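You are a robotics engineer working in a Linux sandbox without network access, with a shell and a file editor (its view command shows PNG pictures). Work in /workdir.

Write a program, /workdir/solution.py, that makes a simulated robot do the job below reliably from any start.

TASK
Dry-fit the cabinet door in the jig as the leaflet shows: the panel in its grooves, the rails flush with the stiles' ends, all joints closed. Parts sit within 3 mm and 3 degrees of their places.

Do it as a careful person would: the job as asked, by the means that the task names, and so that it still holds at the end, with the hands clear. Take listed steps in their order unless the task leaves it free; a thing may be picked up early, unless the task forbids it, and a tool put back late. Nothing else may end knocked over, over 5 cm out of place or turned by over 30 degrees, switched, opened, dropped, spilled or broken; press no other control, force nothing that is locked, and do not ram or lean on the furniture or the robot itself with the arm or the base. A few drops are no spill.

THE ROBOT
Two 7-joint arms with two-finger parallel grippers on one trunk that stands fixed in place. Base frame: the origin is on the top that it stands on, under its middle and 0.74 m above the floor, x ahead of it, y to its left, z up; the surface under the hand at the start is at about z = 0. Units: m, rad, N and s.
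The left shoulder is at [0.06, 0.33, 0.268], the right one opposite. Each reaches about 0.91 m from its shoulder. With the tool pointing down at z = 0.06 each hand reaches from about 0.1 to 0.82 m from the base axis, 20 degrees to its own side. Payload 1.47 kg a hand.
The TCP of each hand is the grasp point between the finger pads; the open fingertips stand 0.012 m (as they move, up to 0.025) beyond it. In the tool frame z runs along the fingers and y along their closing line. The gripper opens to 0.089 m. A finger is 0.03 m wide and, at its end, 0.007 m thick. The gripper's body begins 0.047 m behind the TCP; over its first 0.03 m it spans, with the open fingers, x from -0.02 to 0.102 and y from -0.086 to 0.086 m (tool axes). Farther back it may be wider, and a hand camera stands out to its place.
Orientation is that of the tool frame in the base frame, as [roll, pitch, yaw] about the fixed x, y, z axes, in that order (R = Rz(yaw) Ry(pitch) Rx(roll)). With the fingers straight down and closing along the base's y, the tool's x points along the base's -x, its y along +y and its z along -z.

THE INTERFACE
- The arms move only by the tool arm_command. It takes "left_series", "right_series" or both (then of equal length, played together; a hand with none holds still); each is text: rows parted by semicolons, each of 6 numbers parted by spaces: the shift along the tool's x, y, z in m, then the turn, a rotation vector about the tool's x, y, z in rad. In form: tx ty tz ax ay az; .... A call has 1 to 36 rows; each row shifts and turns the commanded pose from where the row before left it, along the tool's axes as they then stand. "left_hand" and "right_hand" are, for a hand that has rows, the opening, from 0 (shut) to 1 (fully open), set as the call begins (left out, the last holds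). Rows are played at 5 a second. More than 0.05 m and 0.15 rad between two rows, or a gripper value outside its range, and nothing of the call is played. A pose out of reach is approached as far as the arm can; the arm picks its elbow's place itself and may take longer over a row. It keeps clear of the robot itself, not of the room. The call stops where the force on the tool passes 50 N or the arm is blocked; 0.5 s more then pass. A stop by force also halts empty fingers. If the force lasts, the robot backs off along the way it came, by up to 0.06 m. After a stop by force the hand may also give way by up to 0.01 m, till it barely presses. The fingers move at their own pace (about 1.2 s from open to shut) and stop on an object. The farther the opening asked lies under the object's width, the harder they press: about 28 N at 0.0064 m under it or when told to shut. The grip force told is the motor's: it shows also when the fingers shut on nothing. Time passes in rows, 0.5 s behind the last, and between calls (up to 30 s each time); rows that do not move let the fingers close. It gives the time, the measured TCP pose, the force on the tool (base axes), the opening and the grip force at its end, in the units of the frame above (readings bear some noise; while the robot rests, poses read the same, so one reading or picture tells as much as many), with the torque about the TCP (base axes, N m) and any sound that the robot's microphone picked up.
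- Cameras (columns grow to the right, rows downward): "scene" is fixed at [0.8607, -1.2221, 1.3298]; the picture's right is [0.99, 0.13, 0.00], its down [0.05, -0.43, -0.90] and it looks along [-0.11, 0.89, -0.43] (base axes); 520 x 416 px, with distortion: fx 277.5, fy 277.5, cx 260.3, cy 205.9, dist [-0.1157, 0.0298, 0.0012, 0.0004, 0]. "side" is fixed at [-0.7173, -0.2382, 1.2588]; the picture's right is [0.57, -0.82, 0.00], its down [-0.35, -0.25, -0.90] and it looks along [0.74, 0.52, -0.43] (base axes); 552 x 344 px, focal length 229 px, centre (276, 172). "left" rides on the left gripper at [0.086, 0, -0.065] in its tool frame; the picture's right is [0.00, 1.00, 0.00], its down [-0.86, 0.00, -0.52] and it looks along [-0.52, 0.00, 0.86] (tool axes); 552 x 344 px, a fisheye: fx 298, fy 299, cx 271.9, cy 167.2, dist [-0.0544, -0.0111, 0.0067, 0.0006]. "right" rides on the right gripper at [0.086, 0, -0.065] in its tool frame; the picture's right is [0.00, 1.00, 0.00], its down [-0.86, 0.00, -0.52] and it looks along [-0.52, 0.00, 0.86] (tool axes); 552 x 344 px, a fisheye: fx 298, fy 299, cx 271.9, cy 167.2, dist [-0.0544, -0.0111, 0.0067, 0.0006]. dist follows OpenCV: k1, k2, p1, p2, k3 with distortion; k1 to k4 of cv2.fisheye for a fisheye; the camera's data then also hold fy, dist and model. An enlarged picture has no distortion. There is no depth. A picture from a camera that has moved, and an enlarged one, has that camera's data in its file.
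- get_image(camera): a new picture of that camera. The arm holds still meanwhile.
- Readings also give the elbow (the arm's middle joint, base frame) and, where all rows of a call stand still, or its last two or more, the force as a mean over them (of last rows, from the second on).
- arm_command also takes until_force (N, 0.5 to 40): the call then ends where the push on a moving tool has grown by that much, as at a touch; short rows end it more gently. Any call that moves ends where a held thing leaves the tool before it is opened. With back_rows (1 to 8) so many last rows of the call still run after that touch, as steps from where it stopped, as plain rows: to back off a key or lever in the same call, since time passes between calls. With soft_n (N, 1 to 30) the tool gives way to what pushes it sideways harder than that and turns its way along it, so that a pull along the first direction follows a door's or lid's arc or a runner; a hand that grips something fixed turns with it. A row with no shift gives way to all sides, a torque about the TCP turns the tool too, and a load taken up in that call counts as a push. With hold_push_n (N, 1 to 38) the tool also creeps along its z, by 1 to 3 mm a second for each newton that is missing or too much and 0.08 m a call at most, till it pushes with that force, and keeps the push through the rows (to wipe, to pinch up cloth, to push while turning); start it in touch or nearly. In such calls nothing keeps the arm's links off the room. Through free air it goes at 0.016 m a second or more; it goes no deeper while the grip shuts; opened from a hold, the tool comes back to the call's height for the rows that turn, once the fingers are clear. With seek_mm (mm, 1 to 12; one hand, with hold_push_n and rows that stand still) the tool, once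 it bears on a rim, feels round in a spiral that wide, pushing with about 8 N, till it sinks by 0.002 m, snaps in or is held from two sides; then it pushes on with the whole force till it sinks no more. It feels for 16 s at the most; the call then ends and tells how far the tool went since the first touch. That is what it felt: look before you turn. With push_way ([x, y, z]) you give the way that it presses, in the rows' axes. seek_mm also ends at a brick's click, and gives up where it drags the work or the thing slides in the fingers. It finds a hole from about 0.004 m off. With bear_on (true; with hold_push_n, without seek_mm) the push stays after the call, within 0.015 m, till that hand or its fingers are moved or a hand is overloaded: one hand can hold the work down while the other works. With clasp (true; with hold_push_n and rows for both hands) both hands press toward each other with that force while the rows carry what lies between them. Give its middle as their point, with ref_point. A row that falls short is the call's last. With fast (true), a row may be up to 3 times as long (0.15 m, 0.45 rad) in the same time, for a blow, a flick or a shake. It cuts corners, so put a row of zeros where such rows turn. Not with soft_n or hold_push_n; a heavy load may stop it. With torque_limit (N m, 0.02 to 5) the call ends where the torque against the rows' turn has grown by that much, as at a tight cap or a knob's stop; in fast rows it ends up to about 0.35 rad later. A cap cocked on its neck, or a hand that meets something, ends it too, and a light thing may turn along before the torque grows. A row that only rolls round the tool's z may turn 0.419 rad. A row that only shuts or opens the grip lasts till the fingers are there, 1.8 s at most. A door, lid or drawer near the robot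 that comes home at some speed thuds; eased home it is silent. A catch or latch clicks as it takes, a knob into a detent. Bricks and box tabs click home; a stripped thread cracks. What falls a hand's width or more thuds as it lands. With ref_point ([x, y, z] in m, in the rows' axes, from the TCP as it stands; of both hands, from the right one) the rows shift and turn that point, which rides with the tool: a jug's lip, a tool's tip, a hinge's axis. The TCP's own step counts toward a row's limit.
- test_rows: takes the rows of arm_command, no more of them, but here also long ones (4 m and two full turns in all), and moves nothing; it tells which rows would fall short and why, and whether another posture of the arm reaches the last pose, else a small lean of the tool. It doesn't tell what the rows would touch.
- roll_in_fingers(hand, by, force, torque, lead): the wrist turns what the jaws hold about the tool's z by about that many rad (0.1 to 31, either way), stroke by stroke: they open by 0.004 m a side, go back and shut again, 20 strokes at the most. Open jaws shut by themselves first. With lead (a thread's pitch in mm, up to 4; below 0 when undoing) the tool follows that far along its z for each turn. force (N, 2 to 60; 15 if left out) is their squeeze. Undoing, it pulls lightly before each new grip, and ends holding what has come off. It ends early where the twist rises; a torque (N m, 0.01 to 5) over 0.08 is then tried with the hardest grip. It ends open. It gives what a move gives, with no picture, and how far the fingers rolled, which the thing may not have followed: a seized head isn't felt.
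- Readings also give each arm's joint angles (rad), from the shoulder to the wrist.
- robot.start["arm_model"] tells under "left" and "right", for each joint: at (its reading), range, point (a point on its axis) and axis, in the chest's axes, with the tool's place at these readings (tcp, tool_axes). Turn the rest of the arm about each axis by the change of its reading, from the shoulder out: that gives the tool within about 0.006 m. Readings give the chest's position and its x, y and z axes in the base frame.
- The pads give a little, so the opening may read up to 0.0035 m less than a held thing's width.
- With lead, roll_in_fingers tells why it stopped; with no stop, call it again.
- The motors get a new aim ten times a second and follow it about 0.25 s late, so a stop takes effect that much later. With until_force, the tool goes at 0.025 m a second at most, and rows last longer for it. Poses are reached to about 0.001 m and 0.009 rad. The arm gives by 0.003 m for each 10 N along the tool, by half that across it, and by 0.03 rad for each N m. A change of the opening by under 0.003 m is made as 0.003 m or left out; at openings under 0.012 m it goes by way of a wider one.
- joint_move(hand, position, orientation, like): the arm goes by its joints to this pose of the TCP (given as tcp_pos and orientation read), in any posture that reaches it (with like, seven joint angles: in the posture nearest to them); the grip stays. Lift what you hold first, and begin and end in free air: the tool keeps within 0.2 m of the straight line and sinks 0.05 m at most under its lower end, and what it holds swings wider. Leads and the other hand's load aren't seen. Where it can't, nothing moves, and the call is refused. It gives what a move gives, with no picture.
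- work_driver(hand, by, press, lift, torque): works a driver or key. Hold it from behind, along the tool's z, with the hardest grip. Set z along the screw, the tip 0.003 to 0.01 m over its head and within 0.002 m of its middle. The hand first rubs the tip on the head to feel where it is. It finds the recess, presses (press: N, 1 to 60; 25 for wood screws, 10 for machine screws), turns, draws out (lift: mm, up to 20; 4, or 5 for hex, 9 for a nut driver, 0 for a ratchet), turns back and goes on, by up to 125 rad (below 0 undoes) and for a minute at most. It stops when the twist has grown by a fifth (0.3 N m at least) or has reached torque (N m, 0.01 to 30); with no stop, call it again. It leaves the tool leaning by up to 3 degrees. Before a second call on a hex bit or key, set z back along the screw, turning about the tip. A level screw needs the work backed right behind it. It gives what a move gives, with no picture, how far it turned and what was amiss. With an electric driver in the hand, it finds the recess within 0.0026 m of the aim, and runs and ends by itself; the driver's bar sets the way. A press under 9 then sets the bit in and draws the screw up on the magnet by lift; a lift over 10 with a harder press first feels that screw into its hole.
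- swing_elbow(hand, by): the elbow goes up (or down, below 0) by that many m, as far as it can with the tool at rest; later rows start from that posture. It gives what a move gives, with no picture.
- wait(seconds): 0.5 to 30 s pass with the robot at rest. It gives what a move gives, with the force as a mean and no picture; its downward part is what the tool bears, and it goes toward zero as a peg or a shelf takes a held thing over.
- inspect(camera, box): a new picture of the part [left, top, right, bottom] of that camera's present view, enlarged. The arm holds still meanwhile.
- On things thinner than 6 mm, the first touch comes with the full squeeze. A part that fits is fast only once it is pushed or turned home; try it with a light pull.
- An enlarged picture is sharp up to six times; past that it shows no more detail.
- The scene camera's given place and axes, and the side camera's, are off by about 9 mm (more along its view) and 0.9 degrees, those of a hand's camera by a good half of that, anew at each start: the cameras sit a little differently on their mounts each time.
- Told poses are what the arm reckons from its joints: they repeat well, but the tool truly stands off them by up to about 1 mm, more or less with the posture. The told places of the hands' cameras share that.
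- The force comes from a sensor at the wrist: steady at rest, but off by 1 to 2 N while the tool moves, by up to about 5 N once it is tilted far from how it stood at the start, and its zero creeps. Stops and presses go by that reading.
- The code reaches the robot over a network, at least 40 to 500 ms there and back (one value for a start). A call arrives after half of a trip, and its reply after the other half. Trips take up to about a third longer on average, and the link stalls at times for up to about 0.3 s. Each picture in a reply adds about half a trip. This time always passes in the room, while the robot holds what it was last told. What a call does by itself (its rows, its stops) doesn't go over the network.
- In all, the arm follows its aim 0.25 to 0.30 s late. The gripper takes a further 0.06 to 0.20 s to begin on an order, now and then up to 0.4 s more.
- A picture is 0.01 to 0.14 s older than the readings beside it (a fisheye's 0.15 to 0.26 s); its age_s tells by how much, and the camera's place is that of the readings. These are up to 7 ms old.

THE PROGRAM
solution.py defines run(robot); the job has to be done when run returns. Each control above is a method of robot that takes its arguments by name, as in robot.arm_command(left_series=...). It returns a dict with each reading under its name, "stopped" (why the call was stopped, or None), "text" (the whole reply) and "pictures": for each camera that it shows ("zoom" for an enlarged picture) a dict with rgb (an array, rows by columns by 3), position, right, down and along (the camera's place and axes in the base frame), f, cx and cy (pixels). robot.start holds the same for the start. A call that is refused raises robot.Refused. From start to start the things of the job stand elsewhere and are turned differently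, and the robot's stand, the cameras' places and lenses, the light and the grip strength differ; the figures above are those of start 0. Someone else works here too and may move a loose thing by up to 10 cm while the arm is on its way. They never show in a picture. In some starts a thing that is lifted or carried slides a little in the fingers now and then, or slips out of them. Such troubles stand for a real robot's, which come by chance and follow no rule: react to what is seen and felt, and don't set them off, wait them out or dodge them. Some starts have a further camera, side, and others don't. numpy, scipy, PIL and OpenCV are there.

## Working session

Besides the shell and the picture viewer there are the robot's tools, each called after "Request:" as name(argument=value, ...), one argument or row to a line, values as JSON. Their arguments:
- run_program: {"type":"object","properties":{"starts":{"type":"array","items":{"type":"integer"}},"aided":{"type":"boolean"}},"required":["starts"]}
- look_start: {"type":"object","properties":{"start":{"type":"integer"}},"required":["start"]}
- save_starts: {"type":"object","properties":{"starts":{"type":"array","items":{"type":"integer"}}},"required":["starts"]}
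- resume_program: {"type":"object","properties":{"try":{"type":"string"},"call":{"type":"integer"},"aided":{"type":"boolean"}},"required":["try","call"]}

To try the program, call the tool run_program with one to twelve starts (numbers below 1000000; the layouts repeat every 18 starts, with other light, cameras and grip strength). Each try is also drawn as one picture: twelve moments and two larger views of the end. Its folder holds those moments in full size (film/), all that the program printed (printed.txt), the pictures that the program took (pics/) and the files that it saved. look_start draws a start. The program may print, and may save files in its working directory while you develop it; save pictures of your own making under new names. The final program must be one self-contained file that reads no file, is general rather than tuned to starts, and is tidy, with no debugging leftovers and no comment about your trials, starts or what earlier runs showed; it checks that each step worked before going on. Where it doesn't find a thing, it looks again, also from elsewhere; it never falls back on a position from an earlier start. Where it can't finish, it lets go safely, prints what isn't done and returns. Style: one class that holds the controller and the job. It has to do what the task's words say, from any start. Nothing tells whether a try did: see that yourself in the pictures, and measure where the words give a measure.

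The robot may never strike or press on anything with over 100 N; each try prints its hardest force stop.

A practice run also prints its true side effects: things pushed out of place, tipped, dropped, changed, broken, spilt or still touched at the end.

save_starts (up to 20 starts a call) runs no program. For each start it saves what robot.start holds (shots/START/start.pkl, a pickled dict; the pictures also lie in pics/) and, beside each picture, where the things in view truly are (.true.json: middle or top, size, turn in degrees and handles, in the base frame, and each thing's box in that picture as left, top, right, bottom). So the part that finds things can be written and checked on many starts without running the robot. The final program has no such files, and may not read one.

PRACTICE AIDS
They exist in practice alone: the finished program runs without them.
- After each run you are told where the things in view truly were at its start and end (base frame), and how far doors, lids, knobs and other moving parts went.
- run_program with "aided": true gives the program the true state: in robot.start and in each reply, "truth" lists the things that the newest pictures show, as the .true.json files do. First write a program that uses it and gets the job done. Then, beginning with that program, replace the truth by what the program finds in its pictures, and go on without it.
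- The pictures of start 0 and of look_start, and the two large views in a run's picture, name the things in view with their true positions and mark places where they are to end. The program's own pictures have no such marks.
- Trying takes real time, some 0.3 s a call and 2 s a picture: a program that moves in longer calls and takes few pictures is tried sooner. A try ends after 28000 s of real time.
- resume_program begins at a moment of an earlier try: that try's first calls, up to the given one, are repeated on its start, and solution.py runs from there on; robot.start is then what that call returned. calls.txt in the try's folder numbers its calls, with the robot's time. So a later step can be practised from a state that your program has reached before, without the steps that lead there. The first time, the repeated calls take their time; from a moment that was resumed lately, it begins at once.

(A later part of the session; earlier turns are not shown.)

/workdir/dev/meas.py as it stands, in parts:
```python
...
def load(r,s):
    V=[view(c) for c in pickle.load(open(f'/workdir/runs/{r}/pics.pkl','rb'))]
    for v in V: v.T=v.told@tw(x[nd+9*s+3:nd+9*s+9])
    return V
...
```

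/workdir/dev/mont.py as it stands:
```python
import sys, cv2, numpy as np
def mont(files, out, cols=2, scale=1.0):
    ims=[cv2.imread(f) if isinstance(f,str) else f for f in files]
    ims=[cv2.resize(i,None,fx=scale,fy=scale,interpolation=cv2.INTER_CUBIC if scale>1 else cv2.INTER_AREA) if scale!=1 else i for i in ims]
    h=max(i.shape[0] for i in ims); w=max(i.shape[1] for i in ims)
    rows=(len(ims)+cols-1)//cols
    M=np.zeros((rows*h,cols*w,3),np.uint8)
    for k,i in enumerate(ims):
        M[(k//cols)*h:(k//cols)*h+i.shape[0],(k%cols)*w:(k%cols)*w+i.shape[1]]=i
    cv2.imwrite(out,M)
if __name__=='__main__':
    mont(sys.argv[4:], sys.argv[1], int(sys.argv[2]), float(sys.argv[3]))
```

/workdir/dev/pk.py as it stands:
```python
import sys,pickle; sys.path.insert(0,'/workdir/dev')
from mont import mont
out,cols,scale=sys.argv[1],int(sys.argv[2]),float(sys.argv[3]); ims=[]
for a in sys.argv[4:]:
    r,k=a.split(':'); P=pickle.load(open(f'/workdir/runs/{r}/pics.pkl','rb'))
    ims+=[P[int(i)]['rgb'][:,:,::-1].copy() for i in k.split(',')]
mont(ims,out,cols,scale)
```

View /workdir/view/a.png

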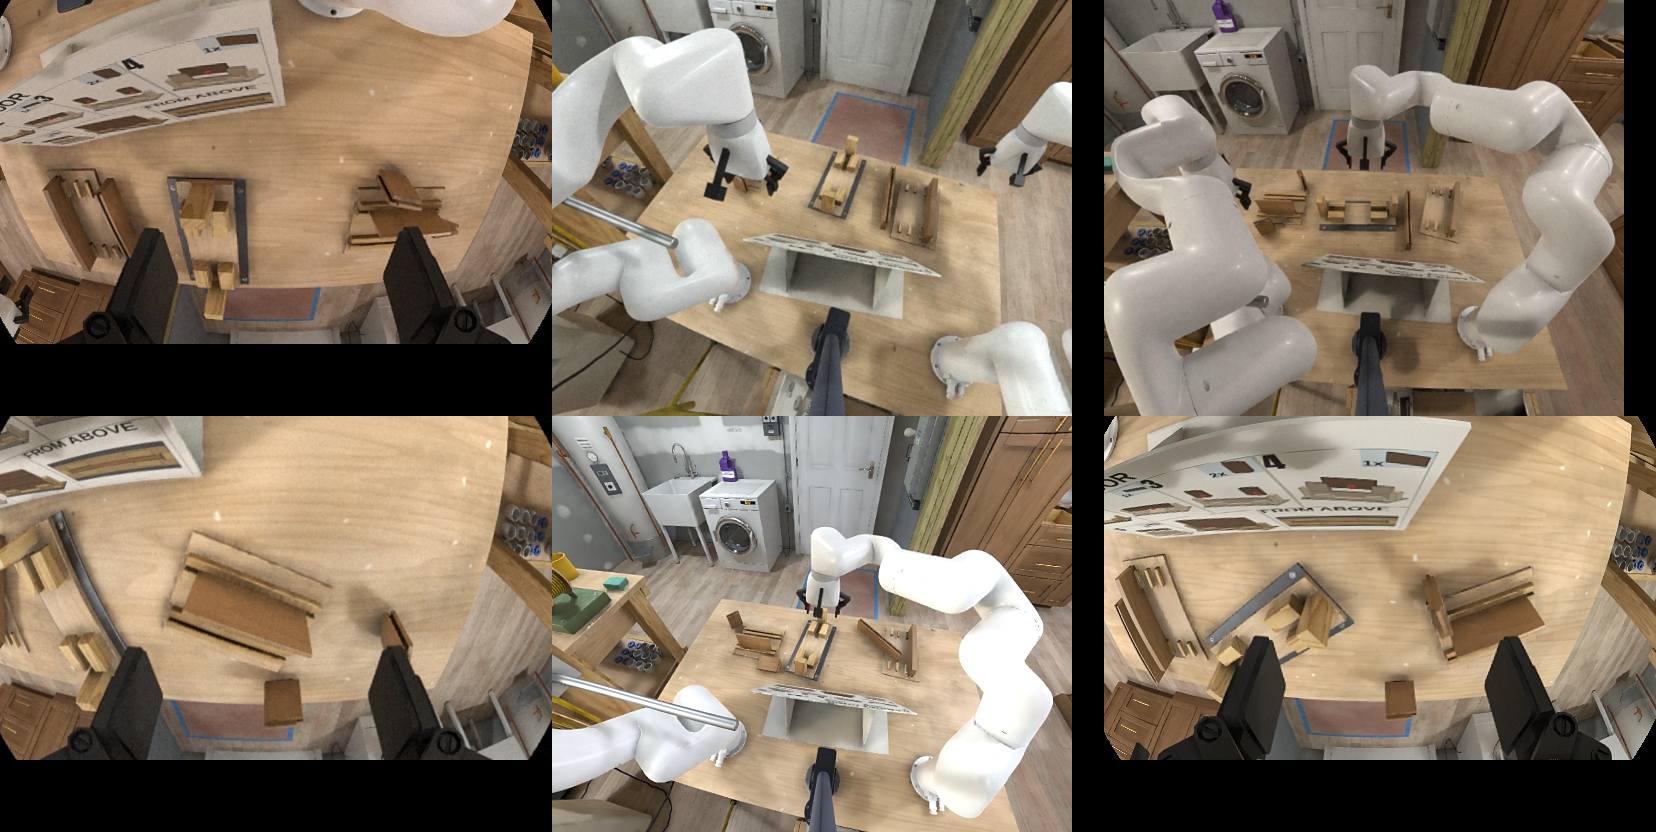

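```bash
cd /workdir
mkdir -p src; cat > src/00_head.py <<'E'
"""Dry-fit a cabinet door upright in its jig: bottom stile, two rails, panel, top stile.

Poses are 4 x 4 matrices in the base frame. Lengths are in m; shapes are drawn up in mm.
"""
import itertools
from types import SimpleNamespace as Record

import cv2
import numpy as np
from scipy.spatial import ConvexHull
from scipy.spatial.distance import cdist
from scipy.spatial.transform import Rotation


def frame(shift=(0, 0, 0), turn=(0, 0, 0)):
    """Pose from a shift and a turn, given as a rotation vector or matrix."""
    pose = np.eye(4)
    pose[:3, :3] = turn if np.ndim(turn) == 2 else Rotation.from_rotvec(turn).as_matrix()
    pose[:3, 3] = shift
    return pose


def motion(pose):
    """Shift and rotation vector of a pose, or of a stack of poses."""
    turn = Rotation.from_matrix(pose[..., :3, :3]).as_rotvec()
    return np.concatenate([pose[..., :3, 3], turn], -1)


def moved(pose, points):
    """Points carried by a pose, or by each of a stack of poses."""
    return points @ np.swapaxes(pose[..., :3, :3], -1, -2) + pose[..., None, :3, 3]


def length(vectors):
    return np.sqrt(np.einsum('...i,...i', vectors, vectors))


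def unit(vectors):
    return vectors / (length(vectors)[..., None] + 1e-12)


inverse = np.linalg.inv


class DoorFitter:
    OTHER = {'left': 'right', 'right': 'left'}
    REST = {'left': [-0.45, 0.35, 0, 1.25, 0, 1.55, 0], 'right': [-0.2, 0, 0, 1.6, 0, 1.55, 0]}

E
cat > src/20_arm.py <<'E'
    # ------------------------------------------------------------------ arms

    # Joint ranges that keep well off the stops and keep the hand off its own forearm.
    LOW = np.array([-2.5, -1.7, -2.5, 0.6, -2.3, 0.0, -2.75])
    HIGH = np.array([2.5, 1.7, 2.5, 2.65, 2.3, 2.55, 2.75])
    # Each link is the hull of a few balls (x, y, z, radius): right arm, all joints at zero.
    LINKS = [[(0, 75, 270, 50), (0, 73, 375, 50), (0, 0, 385, 47)],
             [(0, 0, 440, 43), (0, 0, 498, 42), (47, 35, 564, 38), (53, -40, 560, 41)],
             [(53, -73, 560, 40), (-26, -72, 646, 39), (-25, 0, 642, 43), (-25, 0, 715, 43)],
             [(-25, 0, 745, 42), (-25, -50, 830, 32), (-25, -53, 903, 37)],
             [(-25, 25, 903, 37), (-25, -20, 903, 37), (-101, 0, 893, 38), (-101, 0, 960, 40)],
             [(-101, 0, 1000, 40), (-101, 0, 1080, 40)]]
    # Fingers and camera as balls in the tool frame.
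    HAND = [(0, 57, -60, 32), (0, -57, -60, 32), (0, 50, -20, 24), (0, -50, -20, 24), (0, 40, 5, 22),
            (0, -40, 5, 22), (0, 0, 5, 24), (88, 0, -68, 26), (60, 0, -100, 18), (-45, 0, -90, 30)]

    def build_arm(self, hand):
        """Screw axes and collision balls of an arm, with all its joints at zero."""
        told = self.robot.start['arm_model'][hand]
        undo, screws = frame([0, 0, 0.268]), []
        for point, axis, angle in zip(told['point'], unit(np.array(told['axis'])), told['at']):
            point, axis = moved(undo, np.array([point]))[0], undo[:3, :3] @ axis
            screw = np.zeros((4, 4))
            screw[:3] = np.c_[np.cross(np.eye(3), axis), np.cross(point, axis)]
            screws.append(screw)
            undo = frame(point, -axis * angle) @ frame(-point) @ undo
        axes = Rotation.from_matrix(np.transpose(told['tool_axes'])).as_matrix()
        tool = undo @ frame(told['tcp'], axes)
        side = 1 if hand == 'left' else -1
        foot = np.array([0.06, 0.33 * side, 0])
        balls = []
        for corners in self.LINKS:
            corners = np.array(corners) / 1000 * [1, -side, 1, 1] + np.r_[foot, 0]
            between = [np.linspace(a, b, int(length(a - b) / 0.025) + 2)[1:-1]
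                       for a, b in itertools.combinations(corners, 2)]
            balls.append(np.vstack([corners, *between]))
        return Record(hand=hand, screws=np.array(screws), tool=tool, foot=foot, balls=balls,
                      elbow=foot + [[0.0525, 0, 0.561]], load=None, mount=np.eye(4))

    def joints(self, hand):
        return np.array(self.state[hand + '_joint angles'])

    def tool(self, hand):
        turn = Rotation.from_euler('xyz', self.state[hand + '_orientation']).as_matrix()
        return frame(self.state[hand + '_tcp_pos'], turn)

    def links(self, hand, postures):
        """How each link is displaced from the zero posture: [posture, link, 4, 4]."""
        screws, angles = self.arms[hand].screws, np.atleast_2d(postures)[..., None, None]
        links = np.eye(4) + np.sin(angles) * screws + (1 - np.cos(angles)) * (screws @ screws)
        for i in range(1, 7):
            links[:, i] = links[:, i - 1] @ links[:, i]
        return links

    def forward(self, hand, postures):
        """Tool poses and Jacobians, with turns weighted by 0.3 m."""
        arm, links = self.arms[hand], self.links(hand, postures)
        tools = links[:, 6] @ arm.tool
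        axes = np.einsum('bnij,nj->bni', links[..., :3, :3], arm.screws[:, [2, 0, 1], [1, 2, 0]])
        shifts = np.einsum('bnij,nj->bni', links[..., :3, :3], arm.screws[:, :3, 3])
        shifts += np.cross(axes, tools[:, None, :3, 3] - links[..., :3, 3])
        return tools, np.concatenate([shifts, 0.3 * axes], 2).transpose(0, 2, 1)

    def elbow_height(self, hand, postures):
        return moved(self.links(hand, postures)[:, 2], self.arms[hand].elbow)[:, 0, 2]

    def swivel(self, hand, postures):
        """The joint motion that leaves the tool at rest, the elbow's rise along it, the arm's ease."""
        _, gains, ways = np.linalg.svd(self.forward(hand, postures)[1])
        way = ways[:, 6]
        rise = (self.elbow_height(hand, postures + 1e-3 * way) - self.elbow_height(hand, postures - 1e-3 * way)) / 2e-3
        return way, rise, gains[:, 5]

    def reach(self, hand, postures, tools, rounds):
        """Bring postures to tool poses by the least joint motion, as the rows do."""
        for _ in range(rounds):
            now, jacobian = self.forward(hand, postures)
            turn = motion(tools @ inverse(now))[:, 3:]
            miss = np.c_[(tools - now)[:, :3, 3], 0.3 * turn]
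            across = jacobian.transpose(0, 2, 1)
            step = (across @ np.linalg.solve(jacobian @ across + 2e-5 * np.eye(6), miss[..., None]))[..., 0]
            postures = postures + step / np.maximum(1, length(step) / 0.5)[:, None]
        return postures, length(miss)

    def predict(self, hand, posture, tools):
        """The postures that rows through these tool poses lead to; None if one is out of reach."""
        postures = [posture[None]]
        for tool in tools:
            posture, miss = self.reach(hand, postures[-1], tool, 4)
            if miss[0] > 0.002:
                return None
            postures.append(posture)
        return np.vstack(postures)

    def body(self, hand, postures):
        """Per link: the balls' middles [posture, ball, 3] and their radii. The last is hand and load."""
        arm, links = self.arms[hand], self.links(hand, postures)
        grip = np.array(self.HAND) / 1000
        if arm.load:
            middles = moved(arm.load.in_hand, arm.load.shape.filling)
            grip = np.r_[grip, np.c_[middles, np.full(len(middles), 0.018)]]
        carriers = [*links[:, 1:].transpose(1, 0, 2, 3), links[:, 6] @ arm.tool]
        return [(moved(pose, balls[:, :3]), balls[:, 3]) for pose, balls in zip(carriers, [*arm.balls, grip])]

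    @staticmethod
    def box(low, high, pose=np.eye(4), rounding=0.0):
        low, high = np.array(low), np.array(high)
        return Record(into=inverse(pose @ frame((low + high) / 2)), half=(high - low) / 2, rounding=rounding)

    @staticmethod
    def distance(box, points):
        out = np.abs(points @ box.into[:3, :3].T + box.into[:3, 3]) - box.half
        deepest = np.maximum(np.maximum(out[..., 0], out[..., 1]), out[..., 2])
        return length(np.maximum(out, 0)) + np.minimum(deepest, 0) - box.rounding

    def gaps(self, hand, postures, low=False, other=None):
        """Room between each link and each obstacle: [posture, pair].

        Gaps count for more near the shoulder, where a link strays less from its plan. Unless low,
        the hand has to stay above the work. other is the other arm's posture, by default its present one.
        """
        peer, foot = self.OTHER[hand], self.arms[hand].foot
        body = self.body(hand, postures)
        middles, radii = np.concatenate([m for m, _ in body], 1), np.concatenate([r for _, r in body])
        starts = np.cumsum([0] + [len(r) for _, r in body[:-1]])
        column = self.box(foot, foot + [0, 0, 0.3], rounding=0.1)
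        ranges = [self.distance(box, middles) for box in [column, *self.work_space(), *self.fixtures()]]
        peer_body = self.body(peer, self.joints(peer) if other is None else other)
        peer_balls = np.vstack([np.c_[m[0], r] for m, r in peer_body])
        flat = middles.reshape(-1, 3)
        near = length(peer_balls[:, :3] - np.clip(peer_balls[:, :3], flat.min(0), flat.max(0))) < 0.2
        apart = (cdist(flat, peer_balls[near, :3]) - peer_balls[near, 3]).min(1, initial=0.15)
        ranges.append(apart.reshape(middles.shape[:2]))
        gaps = np.minimum.reduceat(np.stack(ranges, 2) - radii[:, None], starts, axis=1)
        gaps[:, :4, 0] = 1
        if low:
            gaps[:, 5:, 1:3] = 1
            gaps[:, 6, -1] = 1
        gaps[:, 0] *= 5
        gaps[:, 1] *= 1.5
        return gaps.reshape(len(gaps), -1)

    def strain(self, hand, postures, **where):
        """Terms that grow as a posture nears an obstacle, a joint stop or a singularity."""
        postures = np.atleast_2d(postures)
        tight = np.maximum(1 - self.gaps(hand, postures, **where) / 0.06, 0) ** 2
        over = np.maximum(np.maximum(self.LOW - postures, postures - self.HIGH) + 0.15, 0)
        stiff = np.maximum(0.06 - self.swivel(hand, postures)[2], 0)
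        return np.c_[12 * tight, 8 * over, 60 * stiff]

    def posture_for(self, hand, tool, **where):
        """The easiest posture that holds the tool at this pose, with its cost; (None, inf) if none does."""
        arm = self.arms[hand]
        wrist = tool[:3, 3] - 0.25 * tool[:3, 2] - arm.foot - [0, 0, 0.268]
        if length(wrist) > 0.71:
            return None, np.inf
        sense = arm.screws[0, 1, 0]
        bearing = np.arctan2(wrist[1], wrist[0]) * sense
        seeds = np.array([[bearing + a, 0.4 + 0.3 * abs(a), -a, 1.6, 0.4 * a, 1.3, 0]
                          for a in np.linspace(-1.6, 1.6, 17)])
        local = inverse(self.forward(hand, seeds)[0]) @ tool
        roll = np.arctan2(local[:, 1, 0] - local[:, 0, 1], local[:, 0, 0] + local[:, 1, 1])
        seeds[:, 6] = roll * np.sign(arm.screws[6, [2, 0, 1], [1, 2, 0]] @ arm.tool[:3, 2])
        postures, miss = self.reach(hand, seeds, tool, 12)
        postures[:, 6] = (postures[:, 6] + np.pi) % (2 * np.pi) - np.pi
        postures = postures[(miss < 5e-4) & np.all((postures > self.LOW) & (postures < self.HIGH), 1)]
        if len(postures):
            postures = postures[self.gaps(hand, postures, **where).min(1) > 0.018]
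        if not len(postures):
            return None, np.inf
        cost = length(self.strain(hand, postures, **where)) + 1.5 * postures[:, 2] ** 2
        return postures[cost.argmin()], cost.min()

    # ------------------------------------------------------------------ planning

    @staticmethod
    def spaced(path, step):
        """The same path through joint space, with evenly spaced nodes."""
        path = np.asarray(path)
        run = np.r_[0, np.cumsum(length(np.diff(path, axis=0) * [1, 1.5, 1, 1, 0.6, 0.6, 0.4]))]
        marks = np.linspace(0, run[-1], int(run[-1] / step) + 2)
        return np.transpose([np.interp(marks, run, angles) for angles in path.T])

    def explore(self, hand, start, goal):
        """A free path between two postures: trees grow from both till they meet."""
        trees = []
        for root in (start, goal):
            nodes = [root]
            while self.gaps(hand, nodes[-1]).min() < 0.02 and len(nodes) < 25:
                tries = nodes[-1] + self.random.normal(0, 0.012, (60, 7))
                nodes.append(tries[length(self.strain(hand, tries)).argmin()])
            trees.append(Record(nodes=nodes, parents=list(range(-1, len(nodes) - 1))))

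        def grow(tree, aim, need):
            last = length((np.array(tree.nodes) - aim) * [1, 1.5, 0.8, 0.8, 0.3, 0.3, 0.1]).argmin()
            line = self.spaced([tree.nodes[last], aim], 0.05)[1:]
            for piece in np.array_split(line, (len(line) + 3) // 4):
                if self.gaps(hand, piece).min() < need:
                    return False
                tree.nodes.append(piece[-1])
                tree.parents.append(last)
                last = len(tree.nodes) - 1
            return True

        def branch(tree, node):
            return (branch(tree, tree.parents[node]) if tree.parents[node] >= 0 else []) + [tree.nodes[node]]

        for attempt in range(6000):
            need = max(0.015 - attempt * 4e-6, 0.003)
            one, other = trees[attempt % 2], trees[1 - attempt % 2]
            count = len(one.nodes)
            if attempt:
                near = one.nodes[self.random.integers(count)]
                aim = near + self.random.uniform(0, 0.5) * (other.nodes[0] - near) + self.random.normal(0, 0.6, 7)
                grow(one, np.clip(aim, self.LOW + 0.3, self.HIGH - 0.3), need)
            if (len(one.nodes) > count or not attempt) and grow(other, one.nodes[-1], need):
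                return np.array(branch(trees[0], -1) + branch(trees[1], -1)[::-1])
        raise RuntimeError(f'the {hand} arm has no free way')

    def ease(self, hand, path, rounds):
        """Pull a path short, away from obstacles, and into motions that rows and elbow swings can make."""
        def terms(paths):
            steps = np.diff(paths, axis=1).reshape(-1, 7)
            middles = (paths[:, 1:] + paths[:, :-1]).reshape(-1, 7) / 2
            way, rise, _ = self.swivel(hand, middles)
            swing = way * (np.sum(way * steps, 1) * (1.5 + 8 * np.exp(-(rise / 0.035) ** 2)))[:, None]
            strain = self.strain(hand, middles) * np.sqrt(length(steps) ** 2 + 1e-4)[:, None]
            return np.c_[steps * [1, 1.5, 1, 1, 0.6, 0.6, 0.4], swing, strain].reshape(len(paths), len(path) - 1, -1)

        for turn in range(rounds):
            path = self.spaced(path, 0.12) if turn % 5 == 0 else path
            count = len(path)
            if count < 3:
                break
            nudged = np.tile(path, (15, 1, 1))
            for k in range(14):
                nudged[k, k // 7::2, k % 7] += 1e-4
            values = terms(nudged)
            slopes = ((values[:14] - values[14]) / 1e-4).transpose(1, 0, 2)
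            curve, pull = np.zeros((7 * count, 7 * count)), np.zeros(7 * count)
            for i, slope in enumerate(slopes):
                slope, span = np.roll(slope, 7 * (i % 2), 0), slice(7 * i, 7 * i + 14)
                curve[span, span] += slope @ slope.T
                pull[span] += slope @ values[14, i]
            tries = np.tile(path, (6, 1, 1))
            for trial, damping in zip(tries, (0.02, 0.1, 0.5, 3, 30)):
                step = np.linalg.solve(curve[7:-7, 7:-7] + damping * np.eye(7 * count - 14), pull[7:-7])
                trial[1:-1] -= step.reshape(-1, 7) / max(1, np.abs(step).max() / 0.2)
            costs = (terms(tries) ** 2).sum((1, 2))
            path = tries[costs.argmin()]
            if costs.min() > 0.997 * costs[-1]:
                break
        return self.spaced(path, 0.06)

    # ------------------------------------------------------------------ moving

    @staticmethod
    def line(poses, step=0.03):
        """Poses along straight lines between the given ones, a row apart; the first is left out."""
        out = []
        for a, b in zip(poses, poses[1:]):
            move = motion(inverse(a) @ b)
            count = int(max(length(move[:3]) / step, length(move[3:]) / (4 * step))) + 1
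            out += [a @ frame(move[:3] * k / count, move[3:] * k / count) for k in range(1, count + 1)]
        return out

    def play(self, hand, poses, step=0.03, opening=None, **options):
        """Take the tool from where it stands through the poses. Returns why it stopped early, or None."""
        poses = [self.tool(hand), *poses]
        poses = np.array(poses[:1] + self.line(poses, step))
        rows = motion(inverse(poses[:-1]) @ poses[1:])
        if opening is not None:
            options[hand + '_hand'] = float(np.clip(opening / 0.089, 0, 1))
        for first in range(0, len(rows), 36):
            options[hand + '_series'] = ';'.join(' '.join(f'{v:.6f}' for v in row) for row in rows[first:first + 36])
            self.state = self.robot.arm_command(**options)
            if self.state['stopped']:
                return self.state['stopped']
        return None

    def swing(self, hand, aim):
        """Swing the elbow toward a posture, where its height tells the way."""
        now = self.joints(hand)
        way = self.swivel(hand, now[None])[0][0]
        arc = now + np.linspace(0, way @ (aim - now), 5)[:, None] * way
        arc = self.reach(hand, arc, self.forward(hand, now)[0][0], 3)[0]
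        rises = np.diff(self.elbow_height(hand, arc))
        if abs(rises.sum()) > 0.003 and np.all(rises * np.sign(rises.sum()) > 0.015 * length(arc[1] - arc[0])):
            self.state = self.robot.swing_elbow(hand=hand, by=float(rises.sum()))

    def travel(self, hand, goal):
        """Go to a posture over the work, in pieces short enough for the elbow to keep to the plan."""
        path = self.spaced([self.joints(hand), goal], 0.06)
        expected = self.predict(hand, path[0], self.forward(hand, path[1:])[0])
        if expected is None or length(expected[-1] - goal) > 0.5 or self.gaps(hand, expected).min() < 0.045:
            path = self.ease(hand, self.explore(hand, path[0], goal), 80)
        else:
            path = expected
        for _ in range(150):
            tools, room = self.forward(hand, path)[0], self.gaps(hand, path).min(1)
            posture, count = path[:1], 0
            while count < len(path) - 1:
                posture = self.reach(hand, posture, tools[count + 1], 3)[0]
                elbows = self.body(hand, np.r_[posture, path[count + 1:count + 2]])[1][0]
                stray = length(elbows[0] - elbows[1]).max() + 0.001 * count
                if count and stray > max(0.4 * room[count + 1], 0.004):
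                    break
                count += 1
            stopped = self.play(hand, tools[1:count + 1])
            if stopped:
                return stopped
            self.swing(hand, path[count])
            if count == len(path) - 1:
                return None
            path = self.ease(hand, np.vstack([self.joints(hand), path[count + 1:]]), 4)
        raise RuntimeError(f'the {hand} arm does not follow its plan')

    def fixtures(self):
        """Boxes round everything that stands fast near the arms."""
        boxes = [self.box([0, 0, -0.15], [0, 0, 0.59], frame([0, 0, 0.15], [0, -0.274, 0]), 0.02),
                 self.box([-0.11, -0.04, 0.78], [-0.11, 0.04, 0.78], rounding=0.05)]
        if self.wall.pose is not None:
            at = self.wall.pose
            boxes += [self.box([0, -0.366, 0.46], [0, 0, 0.46], at, 0.009),
                      self.box([-0.045, 0, 0], [0.045, 0.089, 2], at),
                      self.box([-0.05, 0.41, 0], [0.05, 2, 2], at),
                      self.box([-1, -2, 0], [-0.3, 2, 2], at)]
        if self.leaflet.pose is not None:
            boxes.append(self.box([-0.21, 0, 0], [0.21, 0.003, 0.29], self.leaflet.pose @ self.SHEET))
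        else:
            boxes.append(self.box([0.13, -0.25, 0], [0.33, 0.25, 0.265]))
        return boxes

    def work_space(self):
        """Two boxes that a travelling hand stays out of: the loose parts' and the door's."""
        loose = self.box([0.2, -0.8, -0.1], [0.8, 0.9, 0.11])
        if self.jig.pose is None:
            return [loose, loose]
        return [loose, self.box([-0.125, -0.012, 0], [0.125, 0.012, self.door_height], self.jig.pose)]

E
cat > dev/stub.py <<'E'
    SHEET = frame([0, -0.09, 0], [-0.42, 0, 0])
    def __init__(self, robot):
        self.robot, self.state = robot, robot.start
        self.random = np.random.default_rng(0)
        self.arms = {hand: self.build_arm(hand) for hand in self.OTHER}
        self.wall, self.leaflet, self.jig = Record(pose=None), Record(pose=None), Record(pose=None)
        self.door_height = 0.11
E
cat > dev/fake.py <<'E'
import numpy as np, pickle, time, sys
from scipy.spatial.transform import Rotation
class Fake:
    def __init__(s,n,S,drift=0.03):
        s.start=pickle.load(open(f'/workdir/shots/{n}/start.pkl','rb')); s.st=dict(s.start); s.S=S; s.rng=np.random.default_rng(n); s.drift=drift; s.trace=[]; s.calls=0; s.swings=0
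    def put(s,h,q):
        T=s.f.forward(h,q)[0][0]; s.st=dict(s.st); s.st.update({h+'_joint angles':q,h+'_tcp_pos':T[:3,3],h+'_orientation':Rotation.from_matrix(T[:3,:3]).as_euler('xyz'),'stopped':None}); s.trace.append(q); return s.st
    def arm_command(s,**k):
        h='left' if 'left_series' in k else 'right'; q=np.array(s.st[h+'_joint angles']); T=s.f.tool(h); s.calls+=1; b=s.rng.normal(0,s.drift,7)
        for r in k[h+'_series'].split(';'):
            r=np.array(r.split(),float); T=T@s.S.frame(r[:3],r[3:]); q1=s.f.reach(h,q[None],T,4)[0]; q=s.f.reach(h,q1+b*np.linalg.norm(q1-q),T,3)[0][0]; s.put(h,q)
        return s.st
    def swing_elbow(s,hand,by):
        q=np.array(s.st[hand+'_joint angles']); T=s.f.forward(hand,q)[0][0]; z=s.f.elbow_height(hand,q)[0]+by; s.swings+=1
        for i in range(100):
            w,r,_=s.f.swivel(hand,q[None])
            if (z-s.f.elbow_height(hand,q)[0])*by<=0 or abs(r[0])<.003: break
            q=s.f.reach(hand,q+w*np.sign(r*by)*.05,T,3)[0][0]; s.put(hand,q)
        return s.st
E
cat > dev/t_esc.py <<'E'
import sys,types; sys.path.insert(0,'/workdir/dev')
from fake import *
np.set_printoptions(precision=2,suppress=True,linewidth=200)
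S=types.ModuleType('S'); exec(''.join(open('/workdir/'+f).read() for f in ('src/00_head.py','src/20_arm.py','dev/stub.py')),S.__dict__)
for n in map(int,sys.argv[1:]):
    r=Fake(n,S); f=r.f=S.DoorFitter(r); f.wall.pose=S.frame([-.002,.517+.1*(n%18==1),0]); f.leaflet.pose=S.frame([.2,0,0],[0,0,np.pi/2])
    t=time.time(); f.travel('right',np.array(f.REST['right'])); c=r.calls; r.trace=[]; t1=time.time()
    f.travel('left',np.array(f.REST['left'])); Q=np.array(r.trace); g=f.gaps('left',Q)
    print(n,'right',c,round(t1-t,1),'left calls',r.calls-c,'swings',r.swings,'rows',len(Q),'t',round(time.time()-t1),'min gap',g[0].min().round(4),g.min().round(4),g[8:].min().round(4),Q[-1])
    if len(sys.argv)==2: print(np.c_[Q,g.min(1)*100,f.forward('left',Q)[0][:,:3,3]][::6])
E
OMP_NUM_THREADS=1 timeout 500 python3 dev/t_esc.py 0
```

```text
0 right 2 0.4 left calls 20 swings 9 rows 202 t 6 min gap 0.0253 0.0153 0.0153 [-0.49  0.35  0.06  1.25 -0.02  1.55  0.01]
[[-0.62 -0.86  0.46  2.4   0.35  1.5   2.78  2.53  0.34  0.31  0.32]
 [-0.51 -0.92  0.44  2.24  0.45  1.47  2.68  4.59  0.36  0.24  0.41]
 [-0.54 -0.95  0.46  2.16  0.59  1.36  2.6   4.97  0.39  0.2   0.47]
 [-0.59 -0.98  0.46  2.1   0.7   1.25  2.51  5.    0.41  0.19  0.52]
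 [-0.62 -0.99  0.44  2.03  0.74  1.03  2.42  5.49  0.42  0.2   0.62]
 [-0.69 -1.03  0.42  1.96  0.76  0.87  2.32  5.57  0.41  0.21  0.7 ]
 [-0.79 -1.08  0.39  1.89  0.81  0.78  2.23  5.15  0.38  0.22  0.77]
 [-0.93 -1.13  0.35  1.78  0.73  0.62  2.18  4.23  0.32  0.23  0.87]
 [-1.17 -1.23  0.41  1.72  0.6   0.56  2.21  2.07  0.32  0.19  0.89]
 [-1.42 -1.27  0.5   1.68  0.51  0.54  2.24  2.57  0.38  0.2   0.87]
 [-1.62 -1.19  0.53  1.64  0.53  0.56  2.2   2.64  0.41  0.3   0.87]
 [-1.83 -1.12  0.55  1.59  0.54  0.64  2.16  5.07  0.43  0.4   0.86]
 [-1.95 -0.96  0.59  1.52  0.5   0.82  2.09  6.38  0.42  0.51  0.82]
 [-1.93 -0.77  0.75  1.43  0.45  1.08  1.95  7.4   0.46  0.56  0.73]
 [-1.97 -0.73  0.83  1.38  0.55  1.24  1.8   8.34  0.5   0.54  0.68]
 [-1.87 -0.53  0.96  1.31  0.56  1.49  1.57  6.3   0.52  0.49  0.61]
 [-1.89 -0.48  0.98  1.27  0.66  1.65  1.38  6.08  0.52  0.46  0.59]
 [-1.75 -0.3   0.97  1.23  0.77  1.85  1.15  3.13  0.5   0.4   0.59]
 [-1.66 -0.1   1.04  1.22  0.91  1.96  1.05  1.81  0.49  0.35  0.6 ]
 [-1.54  0.1   1.17  1.23  0.93  2.    1.01  1.65  0.48  0.3   0.6 ]
 [-1.34  0.3   1.25  1.25  0.92  2.    1.    3.6   0.47  0.25  0.59]
 [-1.2   0.5   1.21  1.34  0.81  2.05  0.88  7.02  0.47  0.27  0.52]
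 [-1.06  0.68  1.1   1.48  0.65  2.13  0.92  9.64  0.45  0.27  0.41]
 [-0.93  0.77  0.95  1.58  0.61  2.19  1.11 10.7   0.43  0.26  0.34]
 [-0.78  0.79  0.85  1.63  0.71  2.31  1.23 10.7   0.4   0.23  0.35]
 [-0.65  0.87  0.76  1.68  0.96  2.17  1.58  7.25  0.44  0.17  0.33]
 [-0.55  0.81  0.59  1.66  1.1   2.1   1.56  6.87  0.49  0.16  0.32]
 [-0.55  0.79  0.54  1.58  1.19  1.84  1.41  7.    0.57  0.16  0.3 ]
 [-0.55  0.76  0.48  1.51  1.19  1.65  1.21  5.88  0.64  0.19  0.28]
 [-0.54  0.73  0.42  1.44  1.11  1.49  0.99  5.82  0.68  0.24  0.27]
 [-0.52  0.69  0.35  1.38  0.98  1.36  0.77  6.86  0.7   0.29  0.25]
 [-0.51  0.65  0.28  1.34  0.8   1.28  0.58  9.06  0.71  0.35  0.25]
 [-0.48  0.56  0.18  1.29  0.5   1.25  0.35 10.27  0.7   0.44  0.26]
 [-0.48  0.43  0.08  1.26  0.12  1.4   0.13 10.7   0.63  0.54  0.31]]
```

```bash
cd /workdir; cat > src/30_look.py <<'E'
    # ------------------------------------------------------------------ looking

    def picture(self, hand, target, half_angle):
        """An enlarged picture from a hand's camera, centred on a point."""
        self.state = self.robot.wait(seconds=0.5)
        x, y, z = moved(inverse(self.tool(hand)), np.array([target]))[0] - [0.086, 0, -0.065]
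        ray = unit(np.array([y, -0.855 * x - 0.518 * z, -0.518 * x + 0.855 * z]))
        middle = [272, 167] + 298 * np.arccos(ray[2]) * unit(ray[:2])
        middle = np.clip(middle, 30, [522, 314])
        half = np.minimum(298 * half_angle, np.minimum(middle, [552, 344] - middle))
        box = [int(v) for v in np.r_[middle - half, middle + half]]
        return self.make_view(hand, self.robot.inspect(camera=hand, box=box)['pictures']['zoom'])

    def look(self, hand, target, offset, half_angle=0.5, upright=False):
        """Look at a point from about target + offset; None if the hand can't get there.

        With upright the camera leads on the far side of the hand, so that views from all round also roll it round.
        """
        target, now = np.array(target, float), self.joints(hand)
        for spread in (0, 0.1, 0.1, 0.15, 0.15, 0.2, 0.2, 0.25, 0.3, 0.3):
            eye = target + offset + self.random.normal(0, spread * length(offset), 3) * [1, 1, 0.4]
            ray = unit(target - eye)
            across = unit(np.cross(ray, [1e-3, 0, 1]))
            facing = frame(eye, np.c_[np.cross(across, ray), across, ray])
            best, least = None, np.inf
            for roll in np.arange(-3, 5) * np.pi / 4:
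                tool = facing @ frame(turn=[0, 0, roll]) @ frame(turn=[0, 0.33, 0]) @ frame([-0.086, 0, 0.065])
                posture, cost = self.posture_for(hand, tool)
                if posture is not None:
                    cost += 3 * abs(roll) if upright else length(posture - now)
                    best, least = (posture, cost) if cost < least else (best, least)
            if best is not None:
                self.travel(hand, best)
                return self.picture(hand, target, half_angle)
        return None

E
cat > dev/collect1.py <<'E'
    def make_view(self, hand, c):
        c['hand'] = hand; c['tool'] = self.tool(hand); c['q'] = {h: self.joints(h) for h in self.OTHER}; self.pics.append(c); return c
import pickle, time
class Watch:
    def __init__(s, r): s.r = r; s.start = r.start; s.Refused = r.Refused
    def __getattr__(s, n):
        def f(**k):
            o = getattr(s.r, n)(**k)
            for l in o['text'].split('\n'):
                if 'leant' in l or 'stopped' in l: print(n, l[:150], o.get('left_joint angles'), o.get('right_joint angles'))
            return o
        return f
def run(robot):
    f = DoorFitter(Watch(robot)); f.pics = []
    f.wall.pose = frame([0, .517, 0])
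    V = [((.49,.03,.03), o, True) for o in ((-.14,0,.39),(.01,.12,.37),(.17,-.03,.36),(.01,-.23,.35))]
    V += [((.5,-.26,.03), o, False) for o in ((0,-.18,.36),(.2,0,.36),(0,.2,.36),(-.13,.02,.40))]
    V += [((.19,0,.14), o, False) for o in ((.33,-.35,.33),(.45,-.1,.33))]
    V += [((0,.38,.47), o, False) for o in ((.38,-.48,-.05),(.42,-.36,.19),(.2,-.5,.1))]
    for t, o, u in V:
        if f.look('right', t, np.array(o), upright=u) is None: print('no view', t, o); f.pics.append(None)
    pickle.dump(f.pics, open('pics.pkl', 'wb')); print('cpu', time.process_time())
E
cat src/00_head.py src/20_arm.py src/30_look.py dev/stub.py dev/collect1.py > solution.py
cat >> dev/fake.py <<'E'
    def wait(s,seconds): return s.st
    def inspect(s,camera,box): s.boxes=getattr(s,'boxes',[])+[(box,s.st[camera+'_joint angles'])]; return {'text':'','pictures':{'zoom':{}}}
    Refused=Exception
E
cd /tmp; OMP_NUM_THREADS=1 python3 - <<'E'
import sys,types; sys.path.insert(0,'/workdir/dev')
from fake import *
np.set_printoptions(precision=2,suppress=True,linewidth=200)
S=types.ModuleType('S'); exec(open('/workdir/solution.py').read(),S.__dict__)
init=S.DoorFitter.__init__
for n in (37,14,5,8):
    r=Fake(n,S); r.st['text']=''
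    def i2(s,rb): init(s,rb); r.f=s
    S.DoorFitter.__init__=i2; S.run(r); Q=np.array(r.trace); print(n,r.calls,r.swings,len(Q),r.f.gaps('right',Q).min(),Q.min(0),Q.max(0))
for b in r.boxes: print(*b)
E
```

```text
cpu 2.907533619
37 20 1 395 0.022617967700010976 [-0.12 -1.1  -1.43  0.96 -0.88  0.8  -2.45] [1.83 0.55 0.38 2.5  1.27 2.32 1.55]
cpu 5.765839508
14 18 1 393 0.022618150496389232 [-0.12 -1.13 -0.77  0.96 -0.83  0.77 -2.2 ] [1.34 0.56 0.44 2.5  1.27 2.33 1.58]
cpu 9.478419937
5 23 2 422 0.02261827803450408 [-0.12 -1.1  -0.6   0.96 -0.96  0.83 -2.29] [1.24 0.56 0.63 2.5  1.65 2.41 1.71]
cpu 13.071118246
8 20 2 383 0.055041287741435865 [-0.12 -1.1  -0.63  0.96 -0.58  0.77 -2.58] [0.75 0.57 0.61 2.5  1.68 2.41 1.8 ]
[123, 0, 421, 206] [ 0.6  -0.18  0.07  1.95  0.14  1.14 -1.78]
[123, 0, 421, 206] [ 0.75  0.27  0.19  1.45 -0.29  1.38  0.24]
[123, 0, 421, 206] [ 0.32  0.49  0.13  1.13  0.25  1.57 -0.13]
[122, 0, 420, 206] [-0.11 -0.01 -0.01  2.11  0.92  1.37 -2.09]
[122, 0, 420, 206] [ 0.04 -0.17 -0.63  2.13  0.62  1.39 -1.5 ]
[122, 0, 420, 206] [ 0.08  0.46  0.06  1.07 -0.    1.78  0.13]
[123, 0, 421, 206] [ 0.34 -0.19  0.25  1.99 -0.31  1.31 -0.18]
[122, 0, 420, 206] [ 0.08 -0.81 -0.14  2.5   0.21  1.11 -1.57]
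[123, 0, 421, 206] [ 0.06  0.1  -0.59  1.61  0.77  2.21 -0.91]
[123, 0, 421, 206] [ 0.24  0.57 -0.38  0.96  0.92  2.35 -0.87]
[122, 0, 420, 206] [ 0.04 -0.45  0.03  2.3   1.33  1.88  0.42]
[123, 0, 421, 206] [ 0.14 -0.17  0.19  1.57  1.32  1.8  -0.01]
[122, 0, 420, 206] [ 0.65 -1.1   0.02  2.26  0.98  1.29  1.32]
```

```bash
cd /workdir; sed -i 's/across = unit(np.cross(ray, \[1e-3, 0, 1\]))/across = unit(np.cross([1e-3, 0, 1], ray))/' src/30_look.py; sed -i 's/(.2,-.5,.1))/(.3,-.5,.15))/' dev/collect1.py; cat src/00_head.py src/20_arm.py src/30_look.py dev/stub.py dev/collect1.py > solution.py
```

```text
(no output)
```

Request:
run_program(
  starts=[37,5,14],
  aided=true,
)

```text
start 37: the program ran to its end; ended at 97 s after 44 calls; force stops 0; side effects: none; picture: runs/016_start37/film.png
truly, at the start (base frame, m): door jig middle [0.529, 0.128, 0.055], turned -2.0 degrees; grooved stile middle [0.508, -0.056, 0.029], turned 4.0 degrees; tenoned rail middle [0.379, 0.455, 0.047], turned -105.0 degrees; tenoned rail middle [0.472, 0.571, 0.051], turned 94.0 degrees; thin door panel middle [0.443, 0.493, 0.056], turned 89.0 degrees; grooved stile middle [0.498, -0.202, 0.038], turned -179.0 degrees; stile board middle [0.498, -0.167, 0.011], turned 91.0 degrees; leaflet middle [0.19, 0.045, 0.133], turned 98.0 degrees
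truly, at the end (base frame, m): door jig middle [0.529, 0.128, 0.055], turned -2.0 degrees; grooved stile middle [0.508, -0.056, 0.029], turned 4.0 degrees; tenoned rail middle [0.379, 0.455, 0.047], turned -105.0 degrees; tenoned rail middle [0.472, 0.571, 0.051], turned 94.0 degrees; thin door panel middle [0.443, 0.493, 0.056], turned 89.0 degrees; grooved stile middle [0.498, -0.202, 0.038], turned -179.0 degrees; leaflet middle [0.19, 0.045, 0.133], turned 98.0 degrees
cpu 2.3388884

start 5: the program ran to its end; ended at 112 s after 54 calls; force stops 0; side effects: none; picture: runs/016_start5/film.png
truly, at the start (base frame, m): door jig middle [0.45, 0.02, 0.055], turned 25.0 degrees; grooved stile middle [0.435, -0.205, 0.01], turned 14.0 degrees; tenoned rail middle [0.611, 0.449, 0.047], turned 74.0 degrees; tenoned rail middle [0.586, 0.337, 0.047], turned 83.0 degrees; thin door panel middle [0.421, 0.341, 0.056], turned 114.0 degrees; grooved stile middle [0.511, -0.339, 0.038], turned -161.0 degrees; leaflet middle [0.174, 0.041, 0.133], turned 89.0 degrees; rail board middle [0.462, 0.359, 0.012], turned 114.0 degrees
truly, at the end (base frame, m): door jig middle [0.45, 0.02, 0.055], turned 25.0 degrees; grooved stile middle [0.435, -0.205, 0.01], turned 14.0 degrees; tenoned rail middle [0.611, 0.449, 0.047], turned 74.0 degrees; tenoned rail middle [0.586, 0.337, 0.047], turned 83.0 degrees; thin door panel middle [0.421, 0.341, 0.056], turned 114.0 degrees; grooved stile middle [0.511, -0.339, 0.038], turned -161.0 degrees; leaflet middle [0.174, 0.041, 0.133], turned 89.0 degrees; rail board middle [0.462, 0.359, 0.012], turned 114.0 degrees
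cpu 1.931716239

start 14: the program ran to its end; ended at 90 s after 40 calls; force stops 0; side effects: none; picture: runs/016_start14/film.png
truly, at the start (base frame, m): door jig middle [0.455, 0.03, 0.055], turned 117.0 degrees; grooved stile middle [0.518, -0.375, 0.033], turned 19.0 degrees; tenoned rail middle [0.373, 0.409, 0.047], turned -56.0 degrees; tenoned rail middle [0.475, 0.237, 0.015], turned 140.0 degrees; thin door panel middle [0.445, 0.36, 0.056], turned 90.0 degrees; grooved stile middle [0.524, -0.279, 0.038], turned 173.0 degrees; leaflet middle [0.186, -0.047, 0.133], turned 86.0 degrees
truly, at the end (base frame, m): door jig middle [0.455, 0.03, 0.055], turned 117.0 degrees; grooved stile middle [0.518, -0.375, 0.033], turned 19.0 degrees; tenoned rail middle [0.373, 0.409, 0.047], turned -56.0 degrees; tenoned rail middle [0.475, 0.237, 0.015], turned 140.0 degrees; thin door panel middle [0.445, 0.36, 0.056], turned 90.0 degrees; grooved stile middle [0.524, -0.279, 0.038], turned 173.0 degrees
cpu 1.70182524
```

```bash
cd /workdir; python3 dev/pk.py view/a.png 5 0.62 016_start37:8,9,10,11,12 016_start5:8,9,10,11,12 016_start14:8,9,10,11,12
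```

```text
(no output)
```

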